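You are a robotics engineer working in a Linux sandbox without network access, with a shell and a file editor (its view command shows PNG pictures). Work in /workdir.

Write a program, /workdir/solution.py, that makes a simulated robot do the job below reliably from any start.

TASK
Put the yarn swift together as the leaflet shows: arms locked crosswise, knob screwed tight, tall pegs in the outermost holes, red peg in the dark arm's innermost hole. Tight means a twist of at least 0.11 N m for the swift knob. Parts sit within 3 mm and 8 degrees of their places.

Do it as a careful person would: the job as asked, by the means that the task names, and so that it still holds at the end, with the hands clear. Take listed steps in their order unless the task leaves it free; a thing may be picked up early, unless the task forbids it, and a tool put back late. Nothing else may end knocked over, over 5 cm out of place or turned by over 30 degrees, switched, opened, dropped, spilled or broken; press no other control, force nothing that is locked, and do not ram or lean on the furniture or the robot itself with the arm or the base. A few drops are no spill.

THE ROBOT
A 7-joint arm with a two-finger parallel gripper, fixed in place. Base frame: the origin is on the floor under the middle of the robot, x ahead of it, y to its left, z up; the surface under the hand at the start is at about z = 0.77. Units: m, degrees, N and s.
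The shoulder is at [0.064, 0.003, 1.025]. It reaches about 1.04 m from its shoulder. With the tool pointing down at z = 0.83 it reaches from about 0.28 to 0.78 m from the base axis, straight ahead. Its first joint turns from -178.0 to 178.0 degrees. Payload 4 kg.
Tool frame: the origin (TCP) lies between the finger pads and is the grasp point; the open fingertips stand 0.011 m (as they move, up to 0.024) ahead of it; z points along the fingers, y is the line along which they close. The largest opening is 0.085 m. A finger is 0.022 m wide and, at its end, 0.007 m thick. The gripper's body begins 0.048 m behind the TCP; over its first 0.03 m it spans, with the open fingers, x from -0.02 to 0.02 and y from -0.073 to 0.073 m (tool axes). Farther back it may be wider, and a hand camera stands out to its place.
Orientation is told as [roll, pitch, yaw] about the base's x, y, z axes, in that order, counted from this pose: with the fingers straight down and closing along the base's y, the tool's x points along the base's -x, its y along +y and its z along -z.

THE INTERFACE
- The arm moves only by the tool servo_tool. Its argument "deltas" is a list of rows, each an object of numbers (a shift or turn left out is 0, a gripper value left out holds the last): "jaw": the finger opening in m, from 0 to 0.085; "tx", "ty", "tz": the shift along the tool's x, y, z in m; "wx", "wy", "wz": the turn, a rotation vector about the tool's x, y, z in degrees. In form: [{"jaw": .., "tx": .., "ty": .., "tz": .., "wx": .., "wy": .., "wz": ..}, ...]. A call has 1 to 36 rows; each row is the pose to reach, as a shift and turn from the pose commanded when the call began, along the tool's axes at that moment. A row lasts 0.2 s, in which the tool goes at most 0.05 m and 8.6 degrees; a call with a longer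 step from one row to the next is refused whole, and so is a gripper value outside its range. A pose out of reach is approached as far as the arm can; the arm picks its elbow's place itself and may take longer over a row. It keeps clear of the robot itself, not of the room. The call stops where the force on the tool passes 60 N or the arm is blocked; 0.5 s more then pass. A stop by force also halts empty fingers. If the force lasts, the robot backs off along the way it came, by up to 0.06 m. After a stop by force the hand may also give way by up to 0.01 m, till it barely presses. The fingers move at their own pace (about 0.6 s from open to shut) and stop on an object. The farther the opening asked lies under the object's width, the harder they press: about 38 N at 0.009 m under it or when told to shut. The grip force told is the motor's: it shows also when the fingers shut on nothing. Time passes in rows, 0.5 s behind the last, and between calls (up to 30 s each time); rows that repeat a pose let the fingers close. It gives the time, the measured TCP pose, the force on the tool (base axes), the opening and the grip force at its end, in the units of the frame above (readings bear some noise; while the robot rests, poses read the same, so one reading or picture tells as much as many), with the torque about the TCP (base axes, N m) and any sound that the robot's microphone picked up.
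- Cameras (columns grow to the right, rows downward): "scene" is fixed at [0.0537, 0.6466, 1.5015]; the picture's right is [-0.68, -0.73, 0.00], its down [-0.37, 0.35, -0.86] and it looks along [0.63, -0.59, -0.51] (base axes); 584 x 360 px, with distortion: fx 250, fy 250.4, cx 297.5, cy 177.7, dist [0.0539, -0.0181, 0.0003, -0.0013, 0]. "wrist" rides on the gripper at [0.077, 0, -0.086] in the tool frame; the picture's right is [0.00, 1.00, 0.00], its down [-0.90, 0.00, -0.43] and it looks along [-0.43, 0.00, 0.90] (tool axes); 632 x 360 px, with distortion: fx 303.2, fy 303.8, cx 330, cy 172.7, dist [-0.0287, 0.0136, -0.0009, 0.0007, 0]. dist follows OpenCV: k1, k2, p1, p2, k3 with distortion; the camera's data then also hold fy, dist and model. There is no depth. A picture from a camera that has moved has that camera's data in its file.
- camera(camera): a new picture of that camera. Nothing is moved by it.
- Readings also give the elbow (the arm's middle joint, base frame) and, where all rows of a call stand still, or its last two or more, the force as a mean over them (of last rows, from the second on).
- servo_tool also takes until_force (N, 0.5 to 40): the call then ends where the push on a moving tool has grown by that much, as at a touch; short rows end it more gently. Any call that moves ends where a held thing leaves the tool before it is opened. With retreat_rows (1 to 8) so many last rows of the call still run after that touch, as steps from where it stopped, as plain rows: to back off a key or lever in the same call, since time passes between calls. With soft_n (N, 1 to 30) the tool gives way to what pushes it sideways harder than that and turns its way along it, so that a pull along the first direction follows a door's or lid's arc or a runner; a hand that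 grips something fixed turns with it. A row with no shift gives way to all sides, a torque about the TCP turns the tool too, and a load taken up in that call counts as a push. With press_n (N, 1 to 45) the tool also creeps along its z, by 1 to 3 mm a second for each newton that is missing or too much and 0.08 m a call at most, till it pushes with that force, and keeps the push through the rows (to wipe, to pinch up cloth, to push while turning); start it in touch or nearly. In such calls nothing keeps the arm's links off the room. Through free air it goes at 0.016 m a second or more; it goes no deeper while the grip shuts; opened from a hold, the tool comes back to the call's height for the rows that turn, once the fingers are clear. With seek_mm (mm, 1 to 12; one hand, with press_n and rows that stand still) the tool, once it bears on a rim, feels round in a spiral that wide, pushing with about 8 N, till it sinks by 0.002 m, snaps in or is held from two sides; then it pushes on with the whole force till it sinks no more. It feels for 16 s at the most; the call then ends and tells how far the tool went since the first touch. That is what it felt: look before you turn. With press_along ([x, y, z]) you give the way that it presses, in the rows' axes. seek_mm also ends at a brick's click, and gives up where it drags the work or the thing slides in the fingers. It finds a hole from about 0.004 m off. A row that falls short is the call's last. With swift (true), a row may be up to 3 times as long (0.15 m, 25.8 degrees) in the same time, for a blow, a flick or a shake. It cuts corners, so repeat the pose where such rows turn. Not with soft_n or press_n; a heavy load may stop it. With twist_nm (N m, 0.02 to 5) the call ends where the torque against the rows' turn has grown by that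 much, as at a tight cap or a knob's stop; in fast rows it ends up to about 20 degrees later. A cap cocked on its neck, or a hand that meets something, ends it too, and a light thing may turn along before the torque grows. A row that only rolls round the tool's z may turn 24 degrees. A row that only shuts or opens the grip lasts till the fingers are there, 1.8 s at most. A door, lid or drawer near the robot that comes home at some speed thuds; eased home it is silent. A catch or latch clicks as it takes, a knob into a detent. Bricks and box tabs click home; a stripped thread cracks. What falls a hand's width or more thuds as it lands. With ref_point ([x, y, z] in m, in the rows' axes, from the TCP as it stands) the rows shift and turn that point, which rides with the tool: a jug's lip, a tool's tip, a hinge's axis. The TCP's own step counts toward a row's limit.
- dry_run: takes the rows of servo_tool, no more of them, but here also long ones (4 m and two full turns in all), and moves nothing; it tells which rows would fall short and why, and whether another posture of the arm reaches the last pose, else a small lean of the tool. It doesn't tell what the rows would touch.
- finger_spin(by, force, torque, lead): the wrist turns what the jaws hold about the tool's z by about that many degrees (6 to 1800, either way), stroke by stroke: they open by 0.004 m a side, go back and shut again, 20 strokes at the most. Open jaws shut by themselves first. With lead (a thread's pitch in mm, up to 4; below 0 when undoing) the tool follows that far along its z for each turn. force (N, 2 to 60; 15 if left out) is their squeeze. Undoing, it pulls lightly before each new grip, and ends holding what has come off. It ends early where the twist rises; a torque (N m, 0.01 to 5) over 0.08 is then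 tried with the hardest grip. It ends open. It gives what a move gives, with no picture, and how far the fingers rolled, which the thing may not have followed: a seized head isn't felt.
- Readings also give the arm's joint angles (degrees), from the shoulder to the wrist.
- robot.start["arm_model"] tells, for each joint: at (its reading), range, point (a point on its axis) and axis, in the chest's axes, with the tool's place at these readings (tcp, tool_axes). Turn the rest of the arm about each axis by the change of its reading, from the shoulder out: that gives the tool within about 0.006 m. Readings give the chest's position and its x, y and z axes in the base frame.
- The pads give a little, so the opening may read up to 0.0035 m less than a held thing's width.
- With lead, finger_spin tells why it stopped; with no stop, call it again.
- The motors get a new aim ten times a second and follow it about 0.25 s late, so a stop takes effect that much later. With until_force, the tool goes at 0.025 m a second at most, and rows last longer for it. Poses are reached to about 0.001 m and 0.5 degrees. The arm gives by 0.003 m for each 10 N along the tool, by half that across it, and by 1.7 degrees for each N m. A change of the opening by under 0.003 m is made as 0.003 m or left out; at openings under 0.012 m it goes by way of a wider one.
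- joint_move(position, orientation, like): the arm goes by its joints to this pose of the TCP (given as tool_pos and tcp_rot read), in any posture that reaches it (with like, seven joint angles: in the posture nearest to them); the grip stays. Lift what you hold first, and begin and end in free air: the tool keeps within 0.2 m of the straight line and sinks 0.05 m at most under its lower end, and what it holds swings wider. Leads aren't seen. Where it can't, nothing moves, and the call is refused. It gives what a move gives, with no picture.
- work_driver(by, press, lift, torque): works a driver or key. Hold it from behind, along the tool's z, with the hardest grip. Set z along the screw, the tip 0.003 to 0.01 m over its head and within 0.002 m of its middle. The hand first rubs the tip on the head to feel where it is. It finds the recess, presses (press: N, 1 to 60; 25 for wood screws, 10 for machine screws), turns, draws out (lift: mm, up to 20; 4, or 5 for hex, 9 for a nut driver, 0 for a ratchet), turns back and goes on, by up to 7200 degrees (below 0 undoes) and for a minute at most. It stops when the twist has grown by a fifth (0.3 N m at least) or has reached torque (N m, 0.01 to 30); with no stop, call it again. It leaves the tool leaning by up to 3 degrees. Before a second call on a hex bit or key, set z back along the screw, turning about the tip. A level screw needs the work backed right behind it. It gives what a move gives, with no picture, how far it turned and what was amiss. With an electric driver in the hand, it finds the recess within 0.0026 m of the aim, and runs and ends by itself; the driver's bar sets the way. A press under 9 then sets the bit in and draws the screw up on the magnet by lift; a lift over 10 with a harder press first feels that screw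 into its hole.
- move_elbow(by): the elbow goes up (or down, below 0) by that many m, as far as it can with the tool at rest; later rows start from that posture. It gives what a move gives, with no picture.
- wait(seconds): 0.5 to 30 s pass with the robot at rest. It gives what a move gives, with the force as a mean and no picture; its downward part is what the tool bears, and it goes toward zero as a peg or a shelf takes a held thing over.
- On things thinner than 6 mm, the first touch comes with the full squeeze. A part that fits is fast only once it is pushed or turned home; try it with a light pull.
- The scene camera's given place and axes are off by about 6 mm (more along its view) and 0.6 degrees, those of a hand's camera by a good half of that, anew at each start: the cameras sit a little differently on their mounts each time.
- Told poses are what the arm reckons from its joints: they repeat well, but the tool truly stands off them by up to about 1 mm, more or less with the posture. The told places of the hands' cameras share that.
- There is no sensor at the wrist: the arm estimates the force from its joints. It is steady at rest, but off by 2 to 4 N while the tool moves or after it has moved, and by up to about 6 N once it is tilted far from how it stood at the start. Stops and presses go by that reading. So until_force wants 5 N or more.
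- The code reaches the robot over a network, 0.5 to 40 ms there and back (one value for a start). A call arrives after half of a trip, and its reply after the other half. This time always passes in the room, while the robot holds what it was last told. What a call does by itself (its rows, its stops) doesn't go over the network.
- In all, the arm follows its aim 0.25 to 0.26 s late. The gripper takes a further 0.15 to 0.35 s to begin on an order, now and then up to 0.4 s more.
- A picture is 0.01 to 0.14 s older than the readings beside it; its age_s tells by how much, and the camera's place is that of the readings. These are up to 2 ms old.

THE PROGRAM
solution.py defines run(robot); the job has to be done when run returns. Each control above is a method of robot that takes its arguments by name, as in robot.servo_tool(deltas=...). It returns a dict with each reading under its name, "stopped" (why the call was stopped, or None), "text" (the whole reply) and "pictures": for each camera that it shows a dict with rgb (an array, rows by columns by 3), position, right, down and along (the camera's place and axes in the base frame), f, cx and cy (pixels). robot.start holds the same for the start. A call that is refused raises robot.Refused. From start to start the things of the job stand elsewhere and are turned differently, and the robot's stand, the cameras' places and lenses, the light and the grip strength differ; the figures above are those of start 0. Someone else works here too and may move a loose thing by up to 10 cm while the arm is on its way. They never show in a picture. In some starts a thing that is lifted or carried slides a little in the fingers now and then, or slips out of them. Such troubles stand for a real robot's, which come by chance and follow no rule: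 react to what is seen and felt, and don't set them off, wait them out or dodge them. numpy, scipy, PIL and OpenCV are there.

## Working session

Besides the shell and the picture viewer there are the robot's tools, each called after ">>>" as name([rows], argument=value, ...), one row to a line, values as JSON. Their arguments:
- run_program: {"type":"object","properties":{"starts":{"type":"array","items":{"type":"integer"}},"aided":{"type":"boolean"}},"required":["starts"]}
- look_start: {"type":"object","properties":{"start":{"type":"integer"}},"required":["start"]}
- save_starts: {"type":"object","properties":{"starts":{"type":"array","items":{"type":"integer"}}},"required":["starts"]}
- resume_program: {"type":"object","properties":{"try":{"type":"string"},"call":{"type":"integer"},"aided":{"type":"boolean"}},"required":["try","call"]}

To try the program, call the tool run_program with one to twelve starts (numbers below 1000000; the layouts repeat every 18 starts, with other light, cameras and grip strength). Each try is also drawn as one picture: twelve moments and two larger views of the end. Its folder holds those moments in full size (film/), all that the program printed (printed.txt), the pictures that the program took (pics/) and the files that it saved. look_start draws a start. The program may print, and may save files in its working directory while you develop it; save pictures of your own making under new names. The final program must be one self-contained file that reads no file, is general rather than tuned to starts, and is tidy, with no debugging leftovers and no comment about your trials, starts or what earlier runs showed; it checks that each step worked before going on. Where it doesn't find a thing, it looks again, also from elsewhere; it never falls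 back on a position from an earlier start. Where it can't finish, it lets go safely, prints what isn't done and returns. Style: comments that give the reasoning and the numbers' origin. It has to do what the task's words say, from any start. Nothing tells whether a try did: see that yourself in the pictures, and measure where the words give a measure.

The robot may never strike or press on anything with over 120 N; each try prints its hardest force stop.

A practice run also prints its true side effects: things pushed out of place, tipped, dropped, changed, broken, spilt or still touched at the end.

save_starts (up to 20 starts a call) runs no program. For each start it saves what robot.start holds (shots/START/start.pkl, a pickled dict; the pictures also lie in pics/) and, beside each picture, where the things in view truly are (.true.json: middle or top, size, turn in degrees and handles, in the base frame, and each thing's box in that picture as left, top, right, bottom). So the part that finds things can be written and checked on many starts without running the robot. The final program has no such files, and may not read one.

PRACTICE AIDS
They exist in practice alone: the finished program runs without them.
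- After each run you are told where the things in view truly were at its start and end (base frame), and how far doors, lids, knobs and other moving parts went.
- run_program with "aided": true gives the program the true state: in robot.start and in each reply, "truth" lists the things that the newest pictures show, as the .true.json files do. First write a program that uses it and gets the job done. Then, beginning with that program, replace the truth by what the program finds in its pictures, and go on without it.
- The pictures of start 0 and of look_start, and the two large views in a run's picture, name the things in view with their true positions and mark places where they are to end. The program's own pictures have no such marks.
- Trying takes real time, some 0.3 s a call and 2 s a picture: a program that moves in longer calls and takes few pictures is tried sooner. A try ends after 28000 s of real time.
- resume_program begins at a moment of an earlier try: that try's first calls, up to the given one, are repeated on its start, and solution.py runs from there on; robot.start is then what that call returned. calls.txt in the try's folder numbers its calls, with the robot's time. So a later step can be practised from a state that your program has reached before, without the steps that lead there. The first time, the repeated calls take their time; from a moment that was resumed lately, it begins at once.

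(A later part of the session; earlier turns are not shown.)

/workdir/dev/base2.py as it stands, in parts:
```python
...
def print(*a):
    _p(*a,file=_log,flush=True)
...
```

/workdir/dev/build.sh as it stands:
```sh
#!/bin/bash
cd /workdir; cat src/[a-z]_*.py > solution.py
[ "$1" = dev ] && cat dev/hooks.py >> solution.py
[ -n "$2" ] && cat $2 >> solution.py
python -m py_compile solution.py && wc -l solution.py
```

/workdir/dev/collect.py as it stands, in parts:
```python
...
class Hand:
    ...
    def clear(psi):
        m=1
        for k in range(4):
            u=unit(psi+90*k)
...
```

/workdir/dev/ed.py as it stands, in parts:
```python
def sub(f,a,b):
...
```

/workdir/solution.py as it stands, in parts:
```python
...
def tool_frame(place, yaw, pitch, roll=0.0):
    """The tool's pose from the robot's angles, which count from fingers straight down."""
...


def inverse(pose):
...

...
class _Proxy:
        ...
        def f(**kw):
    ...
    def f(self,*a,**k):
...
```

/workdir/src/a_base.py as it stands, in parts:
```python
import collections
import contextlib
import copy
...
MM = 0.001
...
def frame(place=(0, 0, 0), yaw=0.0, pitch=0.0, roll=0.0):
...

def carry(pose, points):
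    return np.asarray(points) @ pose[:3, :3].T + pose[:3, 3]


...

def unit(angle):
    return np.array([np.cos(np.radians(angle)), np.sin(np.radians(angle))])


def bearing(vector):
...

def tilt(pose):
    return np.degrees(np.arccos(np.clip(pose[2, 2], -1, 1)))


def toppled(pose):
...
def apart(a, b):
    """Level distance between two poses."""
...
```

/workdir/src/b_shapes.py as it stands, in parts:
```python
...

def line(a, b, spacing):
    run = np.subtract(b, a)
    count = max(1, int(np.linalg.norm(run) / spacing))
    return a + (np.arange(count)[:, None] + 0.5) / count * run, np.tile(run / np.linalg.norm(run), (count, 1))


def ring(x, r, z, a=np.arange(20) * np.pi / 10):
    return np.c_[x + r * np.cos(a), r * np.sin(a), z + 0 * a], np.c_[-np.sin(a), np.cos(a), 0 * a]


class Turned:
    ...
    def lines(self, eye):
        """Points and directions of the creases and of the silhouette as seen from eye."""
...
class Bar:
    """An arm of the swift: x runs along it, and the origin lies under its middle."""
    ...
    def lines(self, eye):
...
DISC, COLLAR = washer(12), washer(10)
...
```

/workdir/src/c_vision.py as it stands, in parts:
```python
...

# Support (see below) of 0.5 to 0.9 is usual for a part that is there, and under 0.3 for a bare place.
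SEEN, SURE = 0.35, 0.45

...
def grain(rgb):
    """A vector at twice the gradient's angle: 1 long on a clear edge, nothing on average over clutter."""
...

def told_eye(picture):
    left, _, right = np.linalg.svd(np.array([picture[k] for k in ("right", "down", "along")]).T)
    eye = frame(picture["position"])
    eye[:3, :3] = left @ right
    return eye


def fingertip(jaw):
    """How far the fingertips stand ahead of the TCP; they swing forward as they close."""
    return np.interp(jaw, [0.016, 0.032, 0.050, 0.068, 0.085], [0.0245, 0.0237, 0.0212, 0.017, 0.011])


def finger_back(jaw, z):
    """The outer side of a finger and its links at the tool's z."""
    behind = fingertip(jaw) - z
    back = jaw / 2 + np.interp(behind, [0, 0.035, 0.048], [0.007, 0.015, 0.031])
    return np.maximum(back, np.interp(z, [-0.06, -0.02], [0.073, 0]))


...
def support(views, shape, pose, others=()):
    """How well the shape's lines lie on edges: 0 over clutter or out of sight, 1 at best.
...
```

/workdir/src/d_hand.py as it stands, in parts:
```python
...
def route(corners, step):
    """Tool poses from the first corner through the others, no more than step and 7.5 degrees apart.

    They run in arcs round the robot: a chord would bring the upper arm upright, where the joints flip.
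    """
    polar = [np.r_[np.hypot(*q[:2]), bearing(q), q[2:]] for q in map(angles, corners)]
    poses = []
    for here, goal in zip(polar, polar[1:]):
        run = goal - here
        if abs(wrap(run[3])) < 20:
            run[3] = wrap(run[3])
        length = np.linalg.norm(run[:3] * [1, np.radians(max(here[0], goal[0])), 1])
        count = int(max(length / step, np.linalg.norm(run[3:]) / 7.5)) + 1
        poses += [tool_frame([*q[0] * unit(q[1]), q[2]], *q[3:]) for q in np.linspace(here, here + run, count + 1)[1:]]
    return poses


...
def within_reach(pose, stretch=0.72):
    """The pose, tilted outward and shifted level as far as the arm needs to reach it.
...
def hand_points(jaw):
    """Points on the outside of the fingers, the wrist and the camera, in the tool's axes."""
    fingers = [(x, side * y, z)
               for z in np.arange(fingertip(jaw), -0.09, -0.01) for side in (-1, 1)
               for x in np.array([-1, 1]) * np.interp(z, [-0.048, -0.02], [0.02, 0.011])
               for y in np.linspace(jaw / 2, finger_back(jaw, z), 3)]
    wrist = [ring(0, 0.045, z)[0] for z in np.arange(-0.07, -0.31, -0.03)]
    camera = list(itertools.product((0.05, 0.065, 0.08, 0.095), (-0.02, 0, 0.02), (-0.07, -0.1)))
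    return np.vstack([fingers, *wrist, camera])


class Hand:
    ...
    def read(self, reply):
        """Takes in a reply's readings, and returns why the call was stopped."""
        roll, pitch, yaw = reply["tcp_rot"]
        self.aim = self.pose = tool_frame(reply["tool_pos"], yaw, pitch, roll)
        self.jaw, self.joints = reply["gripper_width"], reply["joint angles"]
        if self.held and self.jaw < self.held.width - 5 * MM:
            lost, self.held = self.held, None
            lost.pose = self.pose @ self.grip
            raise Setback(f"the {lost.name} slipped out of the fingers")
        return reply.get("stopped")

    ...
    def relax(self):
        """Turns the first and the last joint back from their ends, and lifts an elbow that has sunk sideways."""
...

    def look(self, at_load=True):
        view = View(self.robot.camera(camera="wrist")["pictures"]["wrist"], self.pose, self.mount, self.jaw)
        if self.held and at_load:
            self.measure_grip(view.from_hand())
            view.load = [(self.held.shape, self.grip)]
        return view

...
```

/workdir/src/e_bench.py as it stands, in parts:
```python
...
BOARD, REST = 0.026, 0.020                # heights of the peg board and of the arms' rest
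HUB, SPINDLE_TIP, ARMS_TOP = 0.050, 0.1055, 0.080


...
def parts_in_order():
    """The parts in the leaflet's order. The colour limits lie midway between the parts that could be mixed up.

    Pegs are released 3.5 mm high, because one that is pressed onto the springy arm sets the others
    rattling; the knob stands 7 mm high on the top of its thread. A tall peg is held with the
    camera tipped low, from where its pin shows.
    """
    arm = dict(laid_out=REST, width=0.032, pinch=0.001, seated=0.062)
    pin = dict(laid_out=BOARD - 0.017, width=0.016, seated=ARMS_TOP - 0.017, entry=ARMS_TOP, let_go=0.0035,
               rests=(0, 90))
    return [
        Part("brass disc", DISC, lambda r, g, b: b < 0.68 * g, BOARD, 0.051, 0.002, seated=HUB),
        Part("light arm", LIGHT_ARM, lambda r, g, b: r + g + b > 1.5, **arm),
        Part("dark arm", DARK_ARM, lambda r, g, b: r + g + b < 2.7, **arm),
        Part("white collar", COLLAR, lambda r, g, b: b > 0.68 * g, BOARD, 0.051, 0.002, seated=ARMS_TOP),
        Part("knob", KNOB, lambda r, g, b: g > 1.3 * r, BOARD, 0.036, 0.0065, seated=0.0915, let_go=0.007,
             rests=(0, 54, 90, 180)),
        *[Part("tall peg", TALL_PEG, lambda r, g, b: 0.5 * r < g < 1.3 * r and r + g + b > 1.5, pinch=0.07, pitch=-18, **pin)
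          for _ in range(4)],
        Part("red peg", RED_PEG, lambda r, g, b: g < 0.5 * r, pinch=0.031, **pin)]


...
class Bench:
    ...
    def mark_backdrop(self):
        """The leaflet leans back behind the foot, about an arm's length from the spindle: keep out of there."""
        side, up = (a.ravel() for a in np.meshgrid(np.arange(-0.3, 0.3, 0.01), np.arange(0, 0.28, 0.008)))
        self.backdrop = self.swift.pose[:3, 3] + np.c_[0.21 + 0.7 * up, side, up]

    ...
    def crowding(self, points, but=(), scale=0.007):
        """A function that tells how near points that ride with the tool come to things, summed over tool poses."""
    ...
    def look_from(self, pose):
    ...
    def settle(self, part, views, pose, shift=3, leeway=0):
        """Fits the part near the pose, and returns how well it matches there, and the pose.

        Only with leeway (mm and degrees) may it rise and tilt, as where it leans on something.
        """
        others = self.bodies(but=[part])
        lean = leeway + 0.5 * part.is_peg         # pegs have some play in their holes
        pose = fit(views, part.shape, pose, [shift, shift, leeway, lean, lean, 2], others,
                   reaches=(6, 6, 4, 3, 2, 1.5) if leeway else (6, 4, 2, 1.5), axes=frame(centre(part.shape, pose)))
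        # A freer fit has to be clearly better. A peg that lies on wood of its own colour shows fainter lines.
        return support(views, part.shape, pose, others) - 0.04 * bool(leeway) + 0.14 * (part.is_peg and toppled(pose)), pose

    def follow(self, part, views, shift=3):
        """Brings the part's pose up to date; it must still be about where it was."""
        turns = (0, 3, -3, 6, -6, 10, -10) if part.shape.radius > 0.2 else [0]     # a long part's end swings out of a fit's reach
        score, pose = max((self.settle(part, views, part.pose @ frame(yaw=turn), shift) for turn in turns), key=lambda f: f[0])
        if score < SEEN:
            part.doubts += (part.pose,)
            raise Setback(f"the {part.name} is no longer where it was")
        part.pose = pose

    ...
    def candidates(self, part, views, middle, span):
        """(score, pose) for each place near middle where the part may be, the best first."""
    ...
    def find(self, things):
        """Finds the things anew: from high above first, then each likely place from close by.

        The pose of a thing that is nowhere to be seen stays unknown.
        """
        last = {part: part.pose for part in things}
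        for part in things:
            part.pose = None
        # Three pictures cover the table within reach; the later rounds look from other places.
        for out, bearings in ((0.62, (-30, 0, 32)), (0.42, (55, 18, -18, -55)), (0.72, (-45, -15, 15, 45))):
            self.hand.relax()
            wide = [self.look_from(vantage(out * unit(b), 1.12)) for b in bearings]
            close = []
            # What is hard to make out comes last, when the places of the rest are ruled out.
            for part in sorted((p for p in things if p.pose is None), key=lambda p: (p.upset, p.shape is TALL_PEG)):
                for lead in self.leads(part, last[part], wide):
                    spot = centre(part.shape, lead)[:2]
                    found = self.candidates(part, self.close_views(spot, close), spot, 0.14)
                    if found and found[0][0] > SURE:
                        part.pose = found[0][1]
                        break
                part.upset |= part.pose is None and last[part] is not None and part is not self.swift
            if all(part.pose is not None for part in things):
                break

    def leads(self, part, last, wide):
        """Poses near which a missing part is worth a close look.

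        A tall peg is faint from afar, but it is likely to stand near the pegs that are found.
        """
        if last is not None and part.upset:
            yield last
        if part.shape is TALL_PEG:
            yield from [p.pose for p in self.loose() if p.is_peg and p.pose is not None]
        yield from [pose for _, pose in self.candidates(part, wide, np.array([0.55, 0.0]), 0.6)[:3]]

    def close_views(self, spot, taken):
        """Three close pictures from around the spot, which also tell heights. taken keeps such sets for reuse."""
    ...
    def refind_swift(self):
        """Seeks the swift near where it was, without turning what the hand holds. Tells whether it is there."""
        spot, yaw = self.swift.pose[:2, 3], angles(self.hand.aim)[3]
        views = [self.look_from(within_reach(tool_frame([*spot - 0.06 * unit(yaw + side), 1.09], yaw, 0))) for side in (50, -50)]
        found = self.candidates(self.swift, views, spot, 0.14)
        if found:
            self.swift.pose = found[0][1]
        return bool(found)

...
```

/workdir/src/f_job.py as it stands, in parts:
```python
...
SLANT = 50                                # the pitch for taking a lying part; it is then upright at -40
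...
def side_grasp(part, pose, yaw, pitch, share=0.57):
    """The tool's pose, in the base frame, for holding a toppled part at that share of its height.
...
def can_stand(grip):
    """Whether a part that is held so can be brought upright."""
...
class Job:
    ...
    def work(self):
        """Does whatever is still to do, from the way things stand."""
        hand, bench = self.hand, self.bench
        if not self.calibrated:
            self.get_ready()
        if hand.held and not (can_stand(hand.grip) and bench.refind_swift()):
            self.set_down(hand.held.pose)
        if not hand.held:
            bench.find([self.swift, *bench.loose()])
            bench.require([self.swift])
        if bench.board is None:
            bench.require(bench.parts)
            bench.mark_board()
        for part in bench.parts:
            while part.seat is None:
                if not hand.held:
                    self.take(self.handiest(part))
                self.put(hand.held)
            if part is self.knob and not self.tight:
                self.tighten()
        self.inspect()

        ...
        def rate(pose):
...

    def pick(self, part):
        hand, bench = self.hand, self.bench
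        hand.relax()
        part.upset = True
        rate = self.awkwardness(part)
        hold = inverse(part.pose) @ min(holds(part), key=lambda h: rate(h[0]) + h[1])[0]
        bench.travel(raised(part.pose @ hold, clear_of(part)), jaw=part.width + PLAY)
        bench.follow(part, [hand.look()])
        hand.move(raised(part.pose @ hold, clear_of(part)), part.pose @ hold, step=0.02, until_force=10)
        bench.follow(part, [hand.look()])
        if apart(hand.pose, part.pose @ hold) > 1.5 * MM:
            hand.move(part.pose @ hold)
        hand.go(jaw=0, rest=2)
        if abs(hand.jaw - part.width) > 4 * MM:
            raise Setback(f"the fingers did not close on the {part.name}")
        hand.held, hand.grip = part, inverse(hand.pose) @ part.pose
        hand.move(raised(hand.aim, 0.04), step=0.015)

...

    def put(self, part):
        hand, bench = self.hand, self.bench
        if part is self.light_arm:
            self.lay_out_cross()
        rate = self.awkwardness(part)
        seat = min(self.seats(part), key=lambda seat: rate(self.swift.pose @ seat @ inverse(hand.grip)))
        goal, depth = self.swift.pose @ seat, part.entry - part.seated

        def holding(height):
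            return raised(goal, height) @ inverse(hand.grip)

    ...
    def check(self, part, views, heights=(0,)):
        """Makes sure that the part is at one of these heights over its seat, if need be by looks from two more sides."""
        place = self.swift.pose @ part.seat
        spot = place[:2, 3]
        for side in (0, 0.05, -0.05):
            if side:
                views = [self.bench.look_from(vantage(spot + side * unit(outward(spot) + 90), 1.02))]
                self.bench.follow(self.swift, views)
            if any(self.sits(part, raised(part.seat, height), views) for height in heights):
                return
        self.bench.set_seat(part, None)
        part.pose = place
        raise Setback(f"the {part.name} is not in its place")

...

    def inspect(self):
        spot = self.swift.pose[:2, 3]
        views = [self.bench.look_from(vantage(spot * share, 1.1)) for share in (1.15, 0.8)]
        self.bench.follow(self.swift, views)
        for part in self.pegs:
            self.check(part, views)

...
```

```bash
cd /workdir/dev; cat ed.py; cat > tidy1.py <<'EOF'
from ed import *
sub('a_base.py','import collections\n','''"""Puts the yarn swift together in the leaflet's order.

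Onto the foot's spindle go the brass disc, the light arm, the dark arm across it, the white collar
and the knob, which is screwed tight. Then the four tall pegs go into the outermost holes, and the
red peg into an innermost hole of the dark arm.

Things are found by fitting their outlines to the hand camera's pictures. A held part and its seat
are measured in one picture, so the errors of the arm and the camera largely cancel. Each step is
checked; one that fails raises Setback, and the work goes on from a fresh look at the table.

Lengths are in m and angles in degrees, unless a comment says otherwise.
"""

import collections
''')
sub('a_base.py','''def tilt(pose):
''','''def tilt(pose):
    """The angle between the pose's z and the vertical."""
''')
sub('a_base.py','''def unit(angle):
''','''def unit(angle):
    """The level unit vector at that bearing."""
''')
sub('a_base.py','''def carry(pose, points):
''','''def carry(pose, points):
    """Points that are given in the pose's axes, in the axes that the pose is given in."""
''')
sub('b_shapes.py','''def line(a, b, spacing):
''','''def line(a, b, spacing):
    """Points along a straight edge, and its direction at each."""
''')
sub('b_shapes.py','''def ring(x, r, z, a=np.arange(20) * np.pi / 10):
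''','''def ring(x, r, z, a=np.arange(20) * np.pi / 10):
    """Points at the angles a (rad) on a level circle round (x, 0, z), and its direction at each."""
''')
sub('c_vision.py','''# Support (see below) of 0.5 to 0.9 is usual for a part that is there, and under 0.3 for a bare place.
''','''# Limits for support(): an outline on a real part scores 0.5 to 0.9, one on wood grain or clutter under 0.3.
''')
sub('c_vision.py','''def told_eye(picture):
''','''def told_eye(picture):
    """The camera's pose as the picture tells it, with its rounded axes made square again."""
''')
sub('c_vision.py','''    """How far the fingertips stand ahead of the TCP; they swing forward as they close."""
''','''    """How far the fingertips stand ahead of the TCP: they swing forward on an arc, between the two given values."""
''')
sub('c_vision.py','''    """The outer side of a finger and its links at the tool's z."""
''','''    """The outer side of a finger and its links at the tool's z, from the 7 mm tip to the gripper's given span."""
''')
sub('d_hand.py','''    """Points on the outside of the fingers, the wrist and the camera, in the tool's axes."""
''','''    """Points on the outside of the fingers, the wrist and the camera, in the tool's axes, by the given measures."""
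''')
sub('d_hand.py','''    """Tool poses from the first corner through the others, no more than step and 7.5 degrees apart.

    They run''','''    """Tool poses from the first corner through the others, no more than step and 7.5 degrees apart.

    That is within a row's limit. They run''')
sub('d_hand.py','''That is within a row's limit. They run in arcs round the robot: a chord would bring the upper arm upright, where the joints flip.''',
'''That is within a row's limit. They run in arcs round the robot: a chord would bring the upper
    arm upright, where the joints flip.''')
sub('d_hand.py','''        if self.held and self.jaw < self.held.width - 5 * MM:
''','''        if self.held and self.jaw < self.held.width - 5 * MM:        # more than the pads' 3.5 mm of give
''')
sub('d_hand.py','''    def look(self, at_load=True):
''','''    def look(self, at_load=True):
        """Takes a picture, and measures in it how the held part sits in the fingers."""
''')
sub('e_bench.py','''HUB, SPINDLE_TIP, ARMS_TOP = 0.050, 0.1055, 0.080
''','''HUB, SPINDLE_TIP = 0.050, 0.1055          # heights of the foot's shoulder and tip, as in its section
ARMS_TOP = HUB + DISC.height + Bar.height
''')
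sub('e_bench.py','''pinch=0.001, seated=0.062)''','''pinch=0.001, seated=HUB + DISC.height)''')
sub('e_bench.py','''    pin = dict(laid_out=BOARD - 0.017, width=0.016, seated=ARMS_TOP - 0.017, entry=ARMS_TOP, let_go=0.0035,
               rests=(0, 90))
''','''    pin = dict(laid_out=BOARD - PIN, width=0.016, seated=ARMS_TOP - PIN, entry=ARMS_TOP, let_go=0.0035, rests=(0, 90))
''')
sub('e_bench.py','''ARMS_TOP = HUB + DISC.height + Bar.height
''','''ARMS_TOP = HUB + DISC.height + Bar.height
PIN = 0.017                               # how deep a peg goes into its hole
''')
sub('e_bench.py','''        """The leaflet leans back behind the foot, about an arm's length from the spindle: keep out of there."""
''','''        """The leaflet stands behind the foot and leans back: a slope that starts at the cross's rim is kept clear."""
''')
sub('e_bench.py','''        # A freer fit has to be clearly better. A peg that lies on wood of its own colour shows fainter lines.
        return support(views, part.shape, pose, others) - 0.04 * bool(leeway) + 0.14 * (part.is_peg and toppled(pose)), pose
''','''        # A freer fit has to be clearly better. A peg that lies on wood of its own colour shows one
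        # side only faintly, which costs it about a quarter of its score.
        allowance = 0.14 * (part.is_peg and toppled(pose)) - 0.04 * bool(leeway)
        return support(views, part.shape, pose, others) + allowance, pose
''')
sub('e_bench.py','''        turns = (0, 3, -3, 6, -6, 10, -10) if part.shape.radius > 0.2 else [0]     # a long part's end swings out of a fit's reach
        score, pose = max((self.settle(part, views, part.pose @ frame(yaw=turn), shift) for turn in turns), key=lambda f: f[0])
''','''        # A long part's end swings out of a fit's reach, so it is tried at several bearings.
        turns = (0, 3, -3, 6, -6, 10, -10) if part.shape.radius > 0.2 else [0]
        score, pose = max((self.settle(part, views, part.pose @ frame(yaw=turn), shift) for turn in turns),
                          key=lambda f: f[0])
''')
sub('e_bench.py','''        yield from [pose for _, pose in self.candidates(part, wide, np.array([0.55, 0.0]), 0.6)[:3]]
''','''        within_arm = np.array([0.55, 0.0]), 0.6        # a square over all of the table that the arm reaches
        yield from [pose for _, pose in self.candidates(part, wide, *within_arm)[:3]]
''')
sub('e_bench.py','''                    found = self.candidates(part, self.close_views(spot, close), spot, 0.14)
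''','''                    found = self.candidates(part, self.close_views(spot, close), spot, NEARBY)
''')
sub('e_bench.py','''self.candidates(self.swift, views, spot, 0.14)''','''self.candidates(self.swift, views, spot, NEARBY)''')
sub('e_bench.py','''PIN = 0.017                               # how deep a peg goes into its hole
''','''PIN = 0.017                               # how deep a peg goes into its hole
NEARBY = 0.14                             # how far a close search reaches: things may be moved by 0.1 m
''')
sub('f_job.py','''        if hand.held and not (can_stand(hand.grip) and bench.refind_swift()):
''','''        # A part still in the fingers is kept only if it can be put in place at once.
        if hand.held and not (can_stand(hand.grip) and bench.refind_swift()):
''')
sub('f_job.py','''    def pick(self, part):
        hand, bench = self.hand, self.bench
        hand.relax()
        part.upset = True
''','''    def pick(self, part):
        """Picks the part up, looking at it from just above and once more before the fingers close."""
        hand, bench = self.hand, self.bench
        hand.relax()
        part.upset = True                 # once the hand has been near, it may have fallen
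''')
sub('f_job.py','''    def put(self, part):
''','''    def put(self, part):
        """Lowers the held part into its seat, lets go and checks it. The knob stays between the open fingers."""
''')
sub('f_job.py','''    def inspect(self):
''','''    def inspect(self):
        """Looks at the whole swift from high above, which also leaves the hand clear of it."""
''')
EOF
python tidy1.py && cd .. && dev/build.sh && python -m pyflakes solution.py; awk 'length>120' solution.py | wc -l; awk 'length>120 {print NR": "length": "$0}' solution.py
```

```text
def sub(f,a,b):
    f='/workdir/src/'+f; s=open(f).read(); assert s.count(a)==1,(f,s.count(a),a); open(f,'w').write(s.replace(a,b))
def cut(f,a,b,new):
    f='/workdir/src/'+f; s=open(f).read(); i=s.index(a); j=s.index(b,i) if b else len(s); open(f,'w').write(s[:i]+new+s[j:])
1331 solution.py
10
362: 125:             finger = (z < fingertip(self.jaw) + 0.002) & (inner < np.abs(y)) & (np.abs(y) < finger_back(self.jaw, z) + 0.003)
485: 132:             total = total + cv2.resize(grain(laid), (cells, cells), interpolation=cv2.INTER_AREA).view(np.complex64)[..., 0] * shown
660: 122:         self.read(self.robot.joint_move(position=[0.45, 0, 1.12], orientation=[0, 0, 180], like=[0, 15, 0, 85, 0, 80, 0]))
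748: 125:         *[Part("tall peg", TALL_PEG, lambda r, g, b: 0.5 * r < g < 1.3 * r and r + g + b > 1.5, pinch=0.07, pitch=-18, **pin)
883: 121:         # An arm looks alike after a half turn and the cross after a quarter, so the bearing nearest to its own is taken.
974: 129:         views = [self.look_from(within_reach(tool_frame([*spot - 0.06 * unit(yaw + side), 1.09], yaw, 0))) for side in (50, -50)]
1118: 123:         """Of like parts, one that stands comes first, and the one nearest to the swift is at the free end of their row."""
1141: 121:         return min(places, key=lambda pose: crowding([pose]) + rate(pose @ inverse(grip)) + apart(pose, self.bench.board)
1181: 121:         """Chooses the cross's bearing: near the diagonal, where it needs least depth, and clear of the waiting parts."""
1252: 121:         """Makes sure that the part is at one of these heights over its seat, if need be by looks from two more sides."""
python3.13: No module named pyflakes
```

```bash
cd /workdir/dev; cat > tidy2.py <<'EOF'
from ed import *
sub('e_bench.py','''A peg that lies on wood of its own colour shows one
        # side only faintly, which costs it about a quarter of its score.''','''A peg that lies on wood of its own colour shows
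        # fainter lines, which costs it about a quarter of its score.''')
sub('c_vision.py','''            finger = (z < fingertip(self.jaw) + 0.002) & (inner < np.abs(y)) & (np.abs(y) < finger_back(self.jaw, z) + 0.003)
''','''            outer = finger_back(self.jaw, z) + 0.003
            finger = (z < fingertip(self.jaw) + 0.002) & (inner < np.abs(y)) & (np.abs(y) < outer)
''')
sub('c_vision.py','''            total = total + cv2.resize(grain(laid), (cells, cells), interpolation=cv2.INTER_AREA).view(np.complex64)[..., 0] * shown
''','''            pooled = cv2.resize(grain(laid), (cells, cells), interpolation=cv2.INTER_AREA)
            total = total + pooled.view(np.complex64)[..., 0] * shown
''')
sub('d_hand.py','''        self.read(self.robot.joint_move(position=[0.45, 0, 1.12], orientation=[0, 0, 180], like=[0, 15, 0, 85, 0, 80, 0]))
''','''        self.read(self.robot.joint_move(position=[0.45, 0, 1.12], orientation=[0, 0, 180],
                                        like=[0, 15, 0, 85, 0, 80, 0]))
''')
sub('e_bench.py','''r + g + b > 1.5, pinch=0.07, pitch=-18, **pin)
          for _ in range(4)],''','''r + g + b > 1.5,
               pinch=0.07, pitch=-18, **pin) for _ in range(4)],''')
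sub('e_bench.py','''        # An arm looks alike after a half turn and the cross after a quarter, so the bearing nearest to its own is taken.
''','''        # An arm looks alike after a half turn and the cross after a quarter, so one such period is searched.
''')
sub('e_bench.py','''        views = [self.look_from(within_reach(tool_frame([*spot - 0.06 * unit(yaw + side), 1.09], yaw, 0))) for side in (50, -50)]
''','''        views = [self.look_from(within_reach(tool_frame([*spot - 0.06 * unit(yaw + side), 1.09], yaw, 0)))
                 for side in (50, -50)]
''')
sub('f_job.py','''        """Of like parts, one that stands comes first, and the one nearest to the swift is at the free end of their row."""
''','''        """Of like parts, one that stands comes first. The one nearest to the swift is at the free end of the row."""
''')
sub('f_job.py','''        return min(places, key=lambda pose: crowding([pose]) + rate(pose @ inverse(grip)) + apart(pose, self.bench.board)
                   + rate(side_grasp(part, pose, bearing(pose[:3, 2]), SLANT)))
''','''        return min(places, key=lambda pose: crowding([pose]) + apart(pose, self.bench.board)
                   + rate(pose @ inverse(grip)) + rate(side_grasp(part, pose, bearing(pose[:3, 2]), SLANT)))
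''')
sub('f_job.py','''        """Chooses the cross's bearing: near the diagonal, where it needs least depth, and clear of the waiting parts."""
''','''        """Chooses the cross's bearing: near the diagonal, where it needs least depth, and clear of other parts."""
''')
sub('f_job.py','''        """Makes sure that the part is at one of these heights over its seat, if need be by looks from two more sides."""
''','''        """Makes sure that the part is at one of these heights over its seat, if need be from two more sides."""
''')
EOF
python tidy2.py && cd .. && dev/build.sh; awk 'length>120' solution.py | wc -l
python - <<'EOF'
import ast,re,collections
s=open('/workdir/solution.py').read(); t=ast.parse(s)
names=[]
for n in ast.walk(t):
    if isinstance(n,(ast.FunctionDef,ast.ClassDef)): names.append(n.name)
    if isinstance(n,(ast.Import,ast.ImportFrom)): names+= [a.asname or a.name for a in n.names]
    if isinstance(n,ast.Name) and isinstance(n.ctx,ast.Store): names.append(n.id)
    if isinstance(n,ast.Attribute) and isinstance(n.ctx,ast.Store): names.append(n.attr)
print([n for n in set(names) if len(re.findall(r'\b'+n+r'\b',s))<2])
print(re.findall(r'.*(?:truth|open\(|pickle|trial|earlier|start \d).*',s))
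EOF
cp -r src src_025
```

```text
1335 solution.py
0
[]
['        def misses(trial):', '            into_camera, moved = inverse(nudged(mount, trial[6:])), nudged(axes, trial[:6]) @ start']
```

```bash
cd /workdir; sed -i 's/\btrial\b/probe/g' src/c_vision.py; dev/build.sh; grep -c probe solution.py; tail -25 solution.py; md5sum solution.py
```

```text
1335 solution.py
2
    def undone(self):
        steps = [f"put the {part.name} in place" for part in self.bench.parts if part.seat is None]
        return steps + ["screw the knob tight"] * (not self.tight)


def run(robot):
    job, mishaps = Job(robot), (Setback, robot.Refused)
    setbacks = collections.Counter()      # by the number of steps left, so that each step gets its six tries
    while max(setbacks.values(), default=0) < 6:
        try:
            if setbacks:
                job.back_off()
            job.work()
            print("The swift is put together.")
            return
        except mishaps as setback:
            print(f"Setback: {setback}.")
            setbacks[len(job.undone())] += 1
    with contextlib.suppress(*mishaps):
        job.back_off()
        if job.hand.held:
            job.set_down(job.hand.held.pose)
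    with contextlib.suppress(*mishaps):
        job.back_off()
    print(f"Not done: {'; '.join(job.undone() or ['check the finished swift'])}.")
df90eac0c0016e08ee23c3ea75f8bab4  solution.py
```

>>> run_program(starts=[31,32,33,34,35,36,37,38,39])

```text
start 31: the program ran to its end; ended at 1035 s after 377 calls; force stops 0; side effects: none; picture: runs/026_start31/film.png
truly, at the start (base frame, m): swift foot middle [0.529, 0.188, 0.823], turned 96.0 degrees; brass bearing disc middle [0.574, 0.536, 0.802], turned -86.0 degrees; light swift arm middle [0.606, -0.223, 0.799], turned -17.0 degrees; dark swift arm middle [0.625, -0.16, 0.799], turned -17.0 degrees; white collar middle [0.581, 0.448, 0.801], turned -86.0 degrees; tall swift peg middle [0.43, 0.556, 0.842], turned -86.0 degrees; tall swift peg middle [0.433, 0.506, 0.842], turned -86.0 degrees; tall swift peg middle [0.437, 0.457, 0.842], turned -86.0 degrees; tall swift peg middle [0.441, 0.407, 0.842], turned -86.0 degrees; short red peg middle [0.498, 0.546, 0.812], turned -86.0 degrees; swift knob middle [0.504, 0.467, 0.811], turned -86.0 degrees; arm rest board middle [0.615, -0.191, 0.78], turned -107.0 degrees
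truly, at the end (base frame, m): swift foot middle [0.529, 0.188, 0.823], turned 95.0 degrees; brass bearing disc middle [0.53, 0.188, 0.826], turned -116.0 degrees; light swift arm middle [0.53, 0.188, 0.841], turned 45.0 degrees; dark swift arm middle [0.53, 0.188, 0.841], turned -45.0 degrees; white collar middle [0.53, 0.188, 0.855], turned -77.0 degrees; tall swift peg middle [0.433, -0.008, 0.778], turned -50.0 degrees; tall swift peg middle [0.464, -0.019, 0.778], turned 146.0 degrees; tall swift peg middle [0.406, 0.012, 0.778], turned 128.0 degrees; tall swift peg middle [0.678, 0.039, 0.895], turned 44.0 degrees; short red peg middle [0.499, 0.546, 0.811], turned -86.0 degrees; swift knob middle [0.529, 0.188, 0.877], turned -68.0 degrees; arm rest board middle [0.615, -0.191, 0.78], turned -107.0 degrees
Setback: the tall peg is not in its place.
Setback: the tall peg is not in its place.
Setback: the tall peg missed its place.
Setback: the tall peg is not in its place.
Setback: the arm was stopped on its way.
Setback: the arm was stopped on its way.
Not done: put the tall peg in place; put the tall peg in place; put the tall peg in place; put the red peg in place.

start 32: the program ran to its end; ended at 604 s after 224 calls; force stops 0; side effects: none; picture: runs/026_start32/film.png
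truly, at the start (base frame, m): swift foot middle [0.513, 0.058, 0.823], turned 100.0 degrees; brass bearing disc middle [0.527, 0.398, 0.802], turned -86.0 degrees; light swift arm middle [0.511, -0.388, 0.799], turned -12.0 degrees; dark swift arm middle [0.525, -0.323, 0.799], turned -12.0 degrees; white collar middle [0.534, 0.31, 0.801], turned -86.0 degrees; tall swift peg middle [0.382, 0.418, 0.842], turned -86.0 degrees; tall swift peg middle [0.386, 0.368, 0.842], turned -86.0 degrees; tall swift peg middle [0.39, 0.318, 0.842], turned -86.0 degrees; tall swift peg middle [0.394, 0.268, 0.842], turned -86.0 degrees; short red peg middle [0.451, 0.408, 0.812], turned -86.0 degrees; swift knob middle [0.457, 0.328, 0.811], turned -86.0 degrees; peg board middle [0.476, 0.35, 0.783], turned -86.0 degrees
truly, at the end (base frame, m): swift foot middle [0.513, 0.058, 0.823], turned 94.0 degrees; light swift arm middle [0.513, 0.058, 0.841], turned 49.0 degrees; dark swift arm middle [0.513, 0.058, 0.841], turned -41.0 degrees; white collar middle [0.513, 0.058, 0.855], turned -107.0 degrees; tall swift peg middle [0.355, 0.197, 0.895], turned -106.0 degrees; tall swift peg middle [0.652, 0.215, 0.895], turned -61.0 degrees; tall swift peg middle [0.374, -0.1, 0.895], turned -19.0 degrees; tall swift peg middle [0.67, -0.081, 0.895], turned -80.0 degrees; short red peg middle [0.446, 0.117, 0.865], turned -160.0 degrees; swift knob middle [0.513, 0.058, 0.877], turned -99.0 degrees; peg board middle [0.476, 0.35, 0.783], turned -86.0 degrees
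The swift is put together.

start 33: the program ran to its end; ended at 723 s after 271 calls; force stops 0; side effects: none; picture: runs/026_start33/film.png
truly, at the start (base frame, m): swift foot middle [0.525, 0.098, 0.823], turned -71.0 degrees; brass bearing disc middle [0.572, 0.383, 0.802], turned -85.0 degrees; light swift arm middle [0.606, -0.38, 0.799], turned 2.0 degrees; dark swift arm middle [0.604, -0.314, 0.799], turned 2.0 degrees; white collar middle [0.58, 0.295, 0.801], turned -85.0 degrees; tall swift peg middle [0.427, 0.401, 0.842], turned -85.0 degrees; tall swift peg middle [0.431, 0.351, 0.842], turned -85.0 degrees; tall swift peg middle [0.436, 0.302, 0.842], turned -85.0 degrees; tall swift peg middle [0.44, 0.252, 0.842], turned -85.0 degrees; short red peg middle [0.496, 0.392, 0.812], turned -85.0 degrees; swift knob middle [0.503, 0.312, 0.811], turned -85.0 degrees; arm rest board middle [0.605, -0.347, 0.78], turned -88.0 degrees
truly, at the end (base frame, m): swift foot middle [0.525, 0.098, 0.823], turned -71.0 degrees; brass bearing disc middle [0.525, 0.098, 0.826], turned -98.0 degrees; light swift arm middle [0.526, 0.098, 0.841], turned 52.0 degrees; dark swift arm middle [0.525, 0.098, 0.841], turned -38.0 degrees; white collar middle [0.525, 0.098, 0.855], turned -32.0 degrees; tall swift peg middle [0.36, 0.228, 0.895], turned -95.0 degrees; tall swift peg middle [0.655, 0.263, 0.895], turned -76.0 degrees; tall swift peg middle [0.395, -0.067, 0.895], turned -15.0 degrees; tall swift peg middle [0.691, -0.031, 0.895], turned 65.0 degrees; short red peg middle [0.455, 0.154, 0.865], turned -158.0 degrees; swift knob middle [0.525, 0.098, 0.877], turned -63.0 degrees; peg board middle [0.521, 0.334, 0.783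], turned -85.0 degrees
Setback: the brass disc is no longer where it was.
The swift is put together.

start 34: the program ran to its end; ended at 604 s after 231 calls; force stops 0; side effects: none; picture: runs/026_start34/film.png
truly, at the start (base frame, m): swift foot middle [0.503, 0.118, 0.823], turned 107.0 degrees; brass bearing disc middle [0.535, 0.429, 0.802], turned -90.0 degrees; light swift arm middle [0.585, -0.309, 0.799], turned -3.0 degrees; dark swift arm middle [0.588, -0.243, 0.799], turned -3.0 degrees; white collar middle [0.535, 0.341, 0.801], turned -90.0 degrees; tall swift peg middle [0.392, 0.46, 0.842], turned -90.0 degrees; tall swift peg middle [0.392, 0.41, 0.842], turned -90.0 degrees; tall swift peg middle [0.392, 0.36, 0.842], turned -90.0 degrees; tall swift peg middle [0.392, 0.31, 0.842], turned -90.0 degrees; short red peg middle [0.46, 0.445, 0.812], turned -90.0 degrees; swift knob middle [0.46, 0.365, 0.811], turned -90.0 degrees; arm rest board middle [0.587, -0.276, 0.78], turned -93.0 degrees
truly, at the end (base frame, m): swift foot middle [0.503, 0.118, 0.823], turned 104.0 degrees; light swift arm middle [0.503, 0.118, 0.841], turned 50.0 degrees; dark swift arm middle [0.503, 0.118, 0.841], turned -40.0 degrees; white collar middle [0.503, 0.118, 0.855], turned -81.0 degrees; tall swift peg middle [0.342, 0.253, 0.895], turned -98.0 degrees; tall swift peg middle [0.638, 0.278, 0.895], turned -72.0 degrees; tall swift peg middle [0.368, -0.043, 0.895], turned -22.0 degrees; tall swift peg middle [0.664, -0.017, 0.895], turned -60.0 degrees; short red peg middle [0.434, 0.176, 0.865], turned -166.0 degrees; swift knob middle [0.503, 0.118, 0.877], turned -60.0 degrees; peg board middle [0.48, 0.385, 0.783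], turned -90.0 degrees
The swift is put together.

start 35: the program ran to its end; ended at 1361 s after 420 calls; force stops 0; side effects: none; picture: runs/026_start35/film.png
truly, at the start (base frame, m): swift foot middle [0.584, 0.156, 0.823], turned 30.0 degrees; brass bearing disc middle [0.628, 0.504, 0.802], turned -86.0 degrees; light swift arm middle [0.648, -0.257, 0.799], turned 5.0 degrees; dark swift arm middle [0.643, -0.192, 0.799], turned 5.0 degrees; white collar middle [0.633, 0.416, 0.801], turned -86.0 degrees; tall swift peg middle [0.483, 0.526, 0.842], turned -86.0 degrees; tall swift peg middle [0.486, 0.476, 0.842], turned -86.0 degrees; tall swift peg middle [0.489, 0.427, 0.842], turned -86.0 degrees; tall swift peg middle [0.493, 0.377, 0.842], turned -86.0 degrees; short red peg middle [0.552, 0.516, 0.812], turned -86.0 degrees; swift knob middle [0.557, 0.436, 0.811], turned -86.0 degrees; arm rest board middle [0.645, -0.224, 0.78], turned -85.0 degrees
truly, at the end (base frame, m): swift foot middle [0.584, 0.156, 0.823], turned 30.0 degrees; brass bearing disc middle [0.585, 0.156, 0.826], turned -65.0 degrees; light swift arm middle [0.647, -0.254, 0.799], turned 10.0 degrees; dark swift arm middle [0.643, -0.192, 0.799], turned 5.0 degrees; white collar middle [0.633, 0.416, 0.801], turned -86.0 degrees; tall swift peg middle [0.483, 0.526, 0.842], turned -86.0 degrees; tall swift peg middle [0.486, 0.476, 0.842], turned -86.0 degrees; tall swift peg middle [0.489, 0.427, 0.842], turned -86.0 degrees; tall swift peg middle [0.493, 0.377, 0.842], turned -86.0 degrees; short red peg middle [0.552, 0.516, 0.812], turned -86.0 degrees; swift knob middle [0.557, 0.436, 0.811], turned -86.0 degrees; arm rest board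 middle [0.645, -0.224, 0.78], turned -85.0 degrees
Setback: the light arm slipped out of the fingers.
Setback: the light arm is no longer where it was.
Setback: the light arm is nowhere to be seen.
Setback: the light arm is nowhere to be seen.
Setback: the light arm is nowhere to be seen.
Setback: the light arm is nowhere to be seen.
Not done: put the light arm in place; put the dark arm in place; put the white collar in place; put the knob in place; put the tall peg in place; put the tall peg in place; put the tall peg in place; put the tall peg in place; put the red peg in place; screw the knob tight.

start 36: the program ran to its end; ended at 634 s after 231 calls; force stops 0; side effects: none; picture: runs/026_start36/film.png
truly, at the start (base frame, m): swift foot middle [0.438, -0.022, 0.823], turned -76.0 degrees; brass bearing disc middle [0.522, 0.398, 0.802], turned -85.0 degrees; light swift arm middle [0.672, -0.381, 0.799], turned -1.0 degrees; dark swift arm middle [0.673, -0.315, 0.799], turned -1.0 degrees; white collar middle [0.529, 0.31, 0.801], turned -85.0 degrees; tall swift peg middle [0.377, 0.417, 0.842], turned -85.0 degrees; tall swift peg middle [0.381, 0.367, 0.842], turned -85.0 degrees; tall swift peg middle [0.385, 0.318, 0.842], turned -85.0 degrees; tall swift peg middle [0.389, 0.268, 0.842], turned -85.0 degrees; short red peg middle [0.446, 0.408, 0.812], turned -85.0 degrees; swift knob middle [0.452, 0.328, 0.811], turned -85.0 degrees; arm rest board middle [0.673, -0.348, 0.78], turned -91.0 degrees; yarn swift leaflet middle [0.839, -0.001, 0.903], turned -99.0 degrees
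truly, at the end (base frame, m): swift foot middle [0.438, -0.022, 0.823], turned -82.0 degrees; brass bearing disc middle [0.438, -0.021, 0.826], turned -141.0 degrees; light swift arm middle [0.438, -0.022, 0.841], turned 42.0 degrees; dark swift arm middle [0.438, -0.022, 0.841], turned -48.0 degrees; white collar middle [0.438, -0.022, 0.855], turned -114.0 degrees; tall swift peg middle [0.297, 0.134, 0.895], turned -113.0 degrees; tall swift peg middle [0.593, 0.119, 0.895], turned 4.0 degrees; tall swift peg middle [0.282, -0.163, 0.895], turned -41.0 degrees; tall swift peg middle [0.578, -0.178, 0.895], turned -16.0 degrees; short red peg middle [0.377, 0.045, 0.865], turned -167.0 degrees; swift knob middle [0.438, -0.022, 0.877], turned -104.0 degrees; peg board middle [0.47, 0.349, 0.783], turned -85.0 degrees
The swift is put together.

start 37: the program ran to its end; ended at 609 s after 229 calls; force stops 0; side effects: none; picture: runs/026_start37/film.png
truly, at the start (base frame, m): swift foot middle [0.59, 0.051, 0.823], turned -88.0 degrees; brass bearing disc middle [0.635, 0.379, 0.802], turned -90.0 degrees; light swift arm middle [0.662, -0.372, 0.799], turned -18.0 degrees; dark swift arm middle [0.682, -0.309, 0.799], turned -18.0 degrees; white collar middle [0.635, 0.291, 0.801], turned -90.0 degrees; tall swift peg middle [0.492, 0.41, 0.842], turned -90.0 degrees; tall swift peg middle [0.492, 0.36, 0.842], turned -90.0 degrees; tall swift peg middle [0.492, 0.31, 0.842], turned -90.0 degrees; tall swift peg middle [0.492, 0.26, 0.842], turned -90.0 degrees; short red peg middle [0.56, 0.395, 0.812], turned -90.0 degrees; swift knob middle [0.56, 0.315, 0.811], turned -90.0 degrees; peg board middle [0.58, 0.335, 0.783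], turned -90.0 degrees
truly, at the end (base frame, m): swift foot middle [0.59, 0.052, 0.823], turned -93.0 degrees; brass bearing disc middle [0.591, 0.052, 0.826], turned -31.0 degrees; light swift arm middle [0.591, 0.052, 0.841], turned 46.0 degrees; dark swift arm middle [0.591, 0.052, 0.841], turned -43.0 degrees; white collar middle [0.59, 0.052, 0.855], turned -83.0 degrees; tall swift peg middle [0.437, 0.195, 0.895], turned -134.0 degrees; tall swift peg middle [0.736, 0.205, 0.895], turned -115.0 degrees; tall swift peg middle [0.446, -0.1, 0.895], turned -13.0 degrees; tall swift peg middle [0.745, -0.09, 0.895], turned 107.0 degrees; short red peg middle [0.525, 0.114, 0.865], turned -166.0 degrees; swift knob middle [0.59, 0.052, 0.877], turned -104.0 degrees
The swift is put together.

start 38: the program ran to its end; ended at 631 s after 234 calls; force stops 0; side effects: none; picture: runs/026_start38/film.png
truly, at the start (base frame, m): swift foot middle [0.458, 0.096, 0.823], turned -178.0 degrees; brass bearing disc middle [0.473, 0.381, 0.802], turned -87.0 degrees; light swift arm middle [0.571, -0.384, 0.799], turned -5.0 degrees; dark swift arm middle [0.577, -0.318, 0.799], turned -5.0 degrees; white collar middle [0.477, 0.293, 0.801], turned -87.0 degrees; tall swift peg middle [0.329, 0.405, 0.842], turned -87.0 degrees; tall swift peg middle [0.331, 0.355, 0.842], turned -87.0 degrees; tall swift peg middle [0.333, 0.305, 0.842], turned -87.0 degrees; tall swift peg middle [0.336, 0.255, 0.842], turned -87.0 degrees; short red peg middle [0.397, 0.393, 0.812], turned -87.0 degrees; swift knob middle [0.401, 0.313, 0.811], turned -87.0 degrees; peg board middle [0.42, 0.334, 0.783], turned -87.0 degrees
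truly, at the end (base frame, m): swift foot middle [0.458, 0.096, 0.823], turned 178.0 degrees; brass bearing disc middle [0.458, 0.096, 0.826], turned -122.0 degrees; light swift arm middle [0.458, 0.096, 0.841], turned 54.0 degrees; dark swift arm middle [0.458, 0.096, 0.841], turned -36.0 degrees; white collar middle [0.458, 0.096, 0.855], turned -83.0 degrees; tall swift peg middle [0.289, 0.219, 0.895], turned -102.0 degrees; tall swift peg middle [0.581, 0.266, 0.895], turned -27.0 degrees; tall swift peg middle [0.336, -0.075, 0.895], turned -26.0 degrees; tall swift peg middle [0.628, -0.028, 0.895], turned -25.0 degrees; short red peg middle [0.386, 0.148, 0.865], turned -160.0 degrees; swift knob middle [0.458, 0.096, 0.877], turned -63.0 degrees; peg board middle [0.42, 0.334, 0.783], turned -87.0 degrees
The swift is put together.

start 39: the program ran to its end; ended at 885 s after 340 calls; force stops 0; side effects: none; picture: runs/026_start39/film.png
truly, at the start (base frame, m): swift foot middle [0.551, -0.002, 0.823], turned 28.0 degrees; brass bearing disc middle [0.579, 0.398, 0.802], turned -85.0 degrees; light swift arm middle [0.643, -0.349, 0.799], turned -9.0 degrees; dark swift arm middle [0.653, -0.284, 0.799], turned -9.0 degrees; white collar middle [0.586, 0.31, 0.801], turned -85.0 degrees; tall swift peg middle [0.434, 0.417, 0.842], turned -85.0 degrees; tall swift peg middle [0.438, 0.367, 0.842], turned -85.0 degrees; tall swift peg middle [0.442, 0.318, 0.842], turned -85.0 degrees; tall swift peg middle [0.446, 0.268, 0.842], turned -85.0 degrees; short red peg middle [0.503, 0.408, 0.812], turned -85.0 degrees; swift knob middle [0.509, 0.328, 0.811], turned -85.0 degrees; peg board middle [0.528, 0.35, 0.783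], turned -85.0 degrees
truly, at the end (base frame, m): swift foot middle [0.551, -0.002, 0.823], turned 23.0 degrees; brass bearing disc middle [0.551, -0.001, 0.826], turned -40.0 degrees; light swift arm middle [0.551, -0.002, 0.841], turned 43.0 degrees; dark swift arm middle [0.551, -0.001, 0.841], turned -46.0 degrees; white collar middle [0.551, -0.001, 0.855], turned -113.0 degrees; tall swift peg middle [0.705, 0.142, 0.895], turned 154.0 degrees; tall swift peg middle [0.406, 0.151, 0.895], turned -160.0 degrees; tall swift peg middle [0.398, -0.145, 0.895], turned -33.0 degrees; tall swift peg middle [0.696, -0.154, 0.895], turned 65.0 degrees; short red peg middle [0.489, 0.064, 0.865], turned -172.0 degrees; swift knob middle [0.551, -0.002, 0.877], turned -103.0 degrees
Setback: the tall peg is not in its place.
Setback: the tall peg is no longer where it was.
The swift is put together.
```

```bash
cd /workdir; md5sum solution.py; ls runs/026_start31 runs/026_start31/pics | head -30; ls runs/026_start31/pics | wc -l; head -5 runs/026_start31/calls.txt; cat dev/lib.py; cat runs/026_start31/pics/$(ls runs/026_start31/pics | grep json | head -1)
```

```text
df90eac0c0016e08ee23c3ea75f8bab4  solution.py
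runs/026_start31:
calls.txt
film
film.png
pics
printed.txt
solution.py

runs/026_start31/pics:
000_scene.json
000_scene.png
000_wrist.json
000_wrist.png
005_wrist.json
005_wrist.png
008_wrist.json
008_wrist.png
010_wrist.json
010_wrist.png
013_wrist.json
013_wrist.png
015_wrist.json
015_wrist.png
017_wrist.json
017_wrist.png
020_wrist.json
020_wrist.png
022_wrist.json
022_wrist.png
025_wrist.json
298
1 1.1 s servo_tool
2 9.7 s joint_move
3 13.4 s servo_tool
4 13.4 s camera
5 17.0 s servo_tool
import glob,pickle,os,time
for _f in sorted(glob.glob('/workdir/src/[a-z]_*.py')): exec(compile(open(_f).read(),_f,'exec'))
RUNS=sorted(glob.glob('/workdir/runs/01[12]_start*'),key=lambda d:int(d.split('start')[1]))
def sno(d): return int(d.split('start')[1].split('/')[0])
def told_mount(d):
    s=pickle.load(open(f'/workdir/shots/{sno(d)}/start.pkl','rb'))
    r,p,y=s['tcp_rot']; return inverse(tool_frame(s['tool_pos'],y,p,r))@told_eye(s['pictures']['wrist'])
_tm={}
def load(f,cal=True):
    d=os.path.dirname(f); r=pickle.load(open(f,'rb'))
    if d not in _tm: _tm[d]=told_mount(d)
    m=_tm[d]; c=f'/workdir/dev/cal/{sno(d)}.npy'
    v=View(r['pictures']['wrist'],told_eye(r['pictures']['wrist'])@inverse(m),np.load(c) if cal and os.path.exists(c) else m,r.get('gripper_width',0.085))
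    tr=r.get('truth',[]); tr=tr['things'] if isinstance(tr,dict) else tr
    v.truth=[t for t in tr if 'size' in t]; v.r=r; v.name=f.replace('/workdir/runs/','')[:-4]; return v
def pic(d,tag,cal=True):
    g=sorted(glob.glob(f'{d}/[0-9][0-9][0-9]_{tag}.pkl')); return load(g[-1],cal) if g else None
def true(v,name,near=None):
    c=[t for t in v.truth if t['name']==name]
    if not c: return None
    near=v.tool[:3,3] if near is None else near
    return min(c,key=lambda t:np.linalg.norm(np.subtract(t['centre'][:len(near)],near)))
def overlay(v,items,sc=3,crop=None,pad=25,gain=1):
    im=cv2.resize(np.clip(v.rgb[:,:,::-1]*gain,0,255).astype(np.uint8),None,fx=sc,fy=sc,interpolation=cv2.INTER_CUBIC); al=[]
    for it in items:
        _,uv,_,_=v.outline(it[0],it[1],it[2] if len(it)>2 else ()); al.append(uv)
        for x,y in np.round((uv+.5)*sc-.5).astype(int): im[y:y+1+(sc<3),x:x+1+(sc<3)]=(0,255,0)
    if crop:
        al=np.vstack(al); c=(al.min(0)+al.max(0))/2 if len(al) else v.middle
        im=cv2.getRectSubPix(im,(int(crop[0]*sc),int(crop[1]*sc)),tuple(map(float,np.round(c*sc))))
    cv2.putText(im,v.name[4:],(3,12),0,0.4,(0,255,255),1); return im
def sheet(ims,c,o='/workdir/dev/v.png'):
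    H=max(i.shape[0] for i in ims);W=max(i.shape[1] for i in ims)
    ims=[np.pad(i,((0,H-i.shape[0]),(0,W-i.shape[1]),(0,0))) for i in ims]
    while len(ims)%c: ims.append(np.zeros_like(ims[0]))
    cv2.imwrite(o,np.vstack([np.hstack(ims[i:i+c]) for i in range(0,len(ims),c)]))
np.set_printoptions(precision=2,suppress=True,linewidth=200)
def P(run,n):
    d=glob.glob(f'/workdir/runs/{run}')[0]; r=pickle.load(open(f'{d}/{n:03d}_p.pkl','rb')); m=np.load(d+'/mount.npy')
    v=View(r['pictures']['wrist'],tool_frame(r['tool_pos'],*r['tcp_rot'][::-1]),m[1],r['gripper_width']); tr=r.get('truth',[]); tr=tr['things'] if isinstance(tr,dict) else tr
    v.truth=[t for t in tr if 'size' in t]; v.r=r; v.name=f'{os.path.basename(d)}/{n}'; return v
{"position": [0.0538, -0.6474, 1.5009], "right": [0.56, -0.8285, 0.0], "down": [-0.5123, -0.3462, -0.786], "along": [0.6512, 0.4401, -0.6183], "f": 273.4, "cx": 297.5, "cy": 177.7, "fy": 273.8, "dist": [0.0539, -0.0181, 0.0003, -0.0013, 0], "model": "radial", "age_s": 0.035}
```

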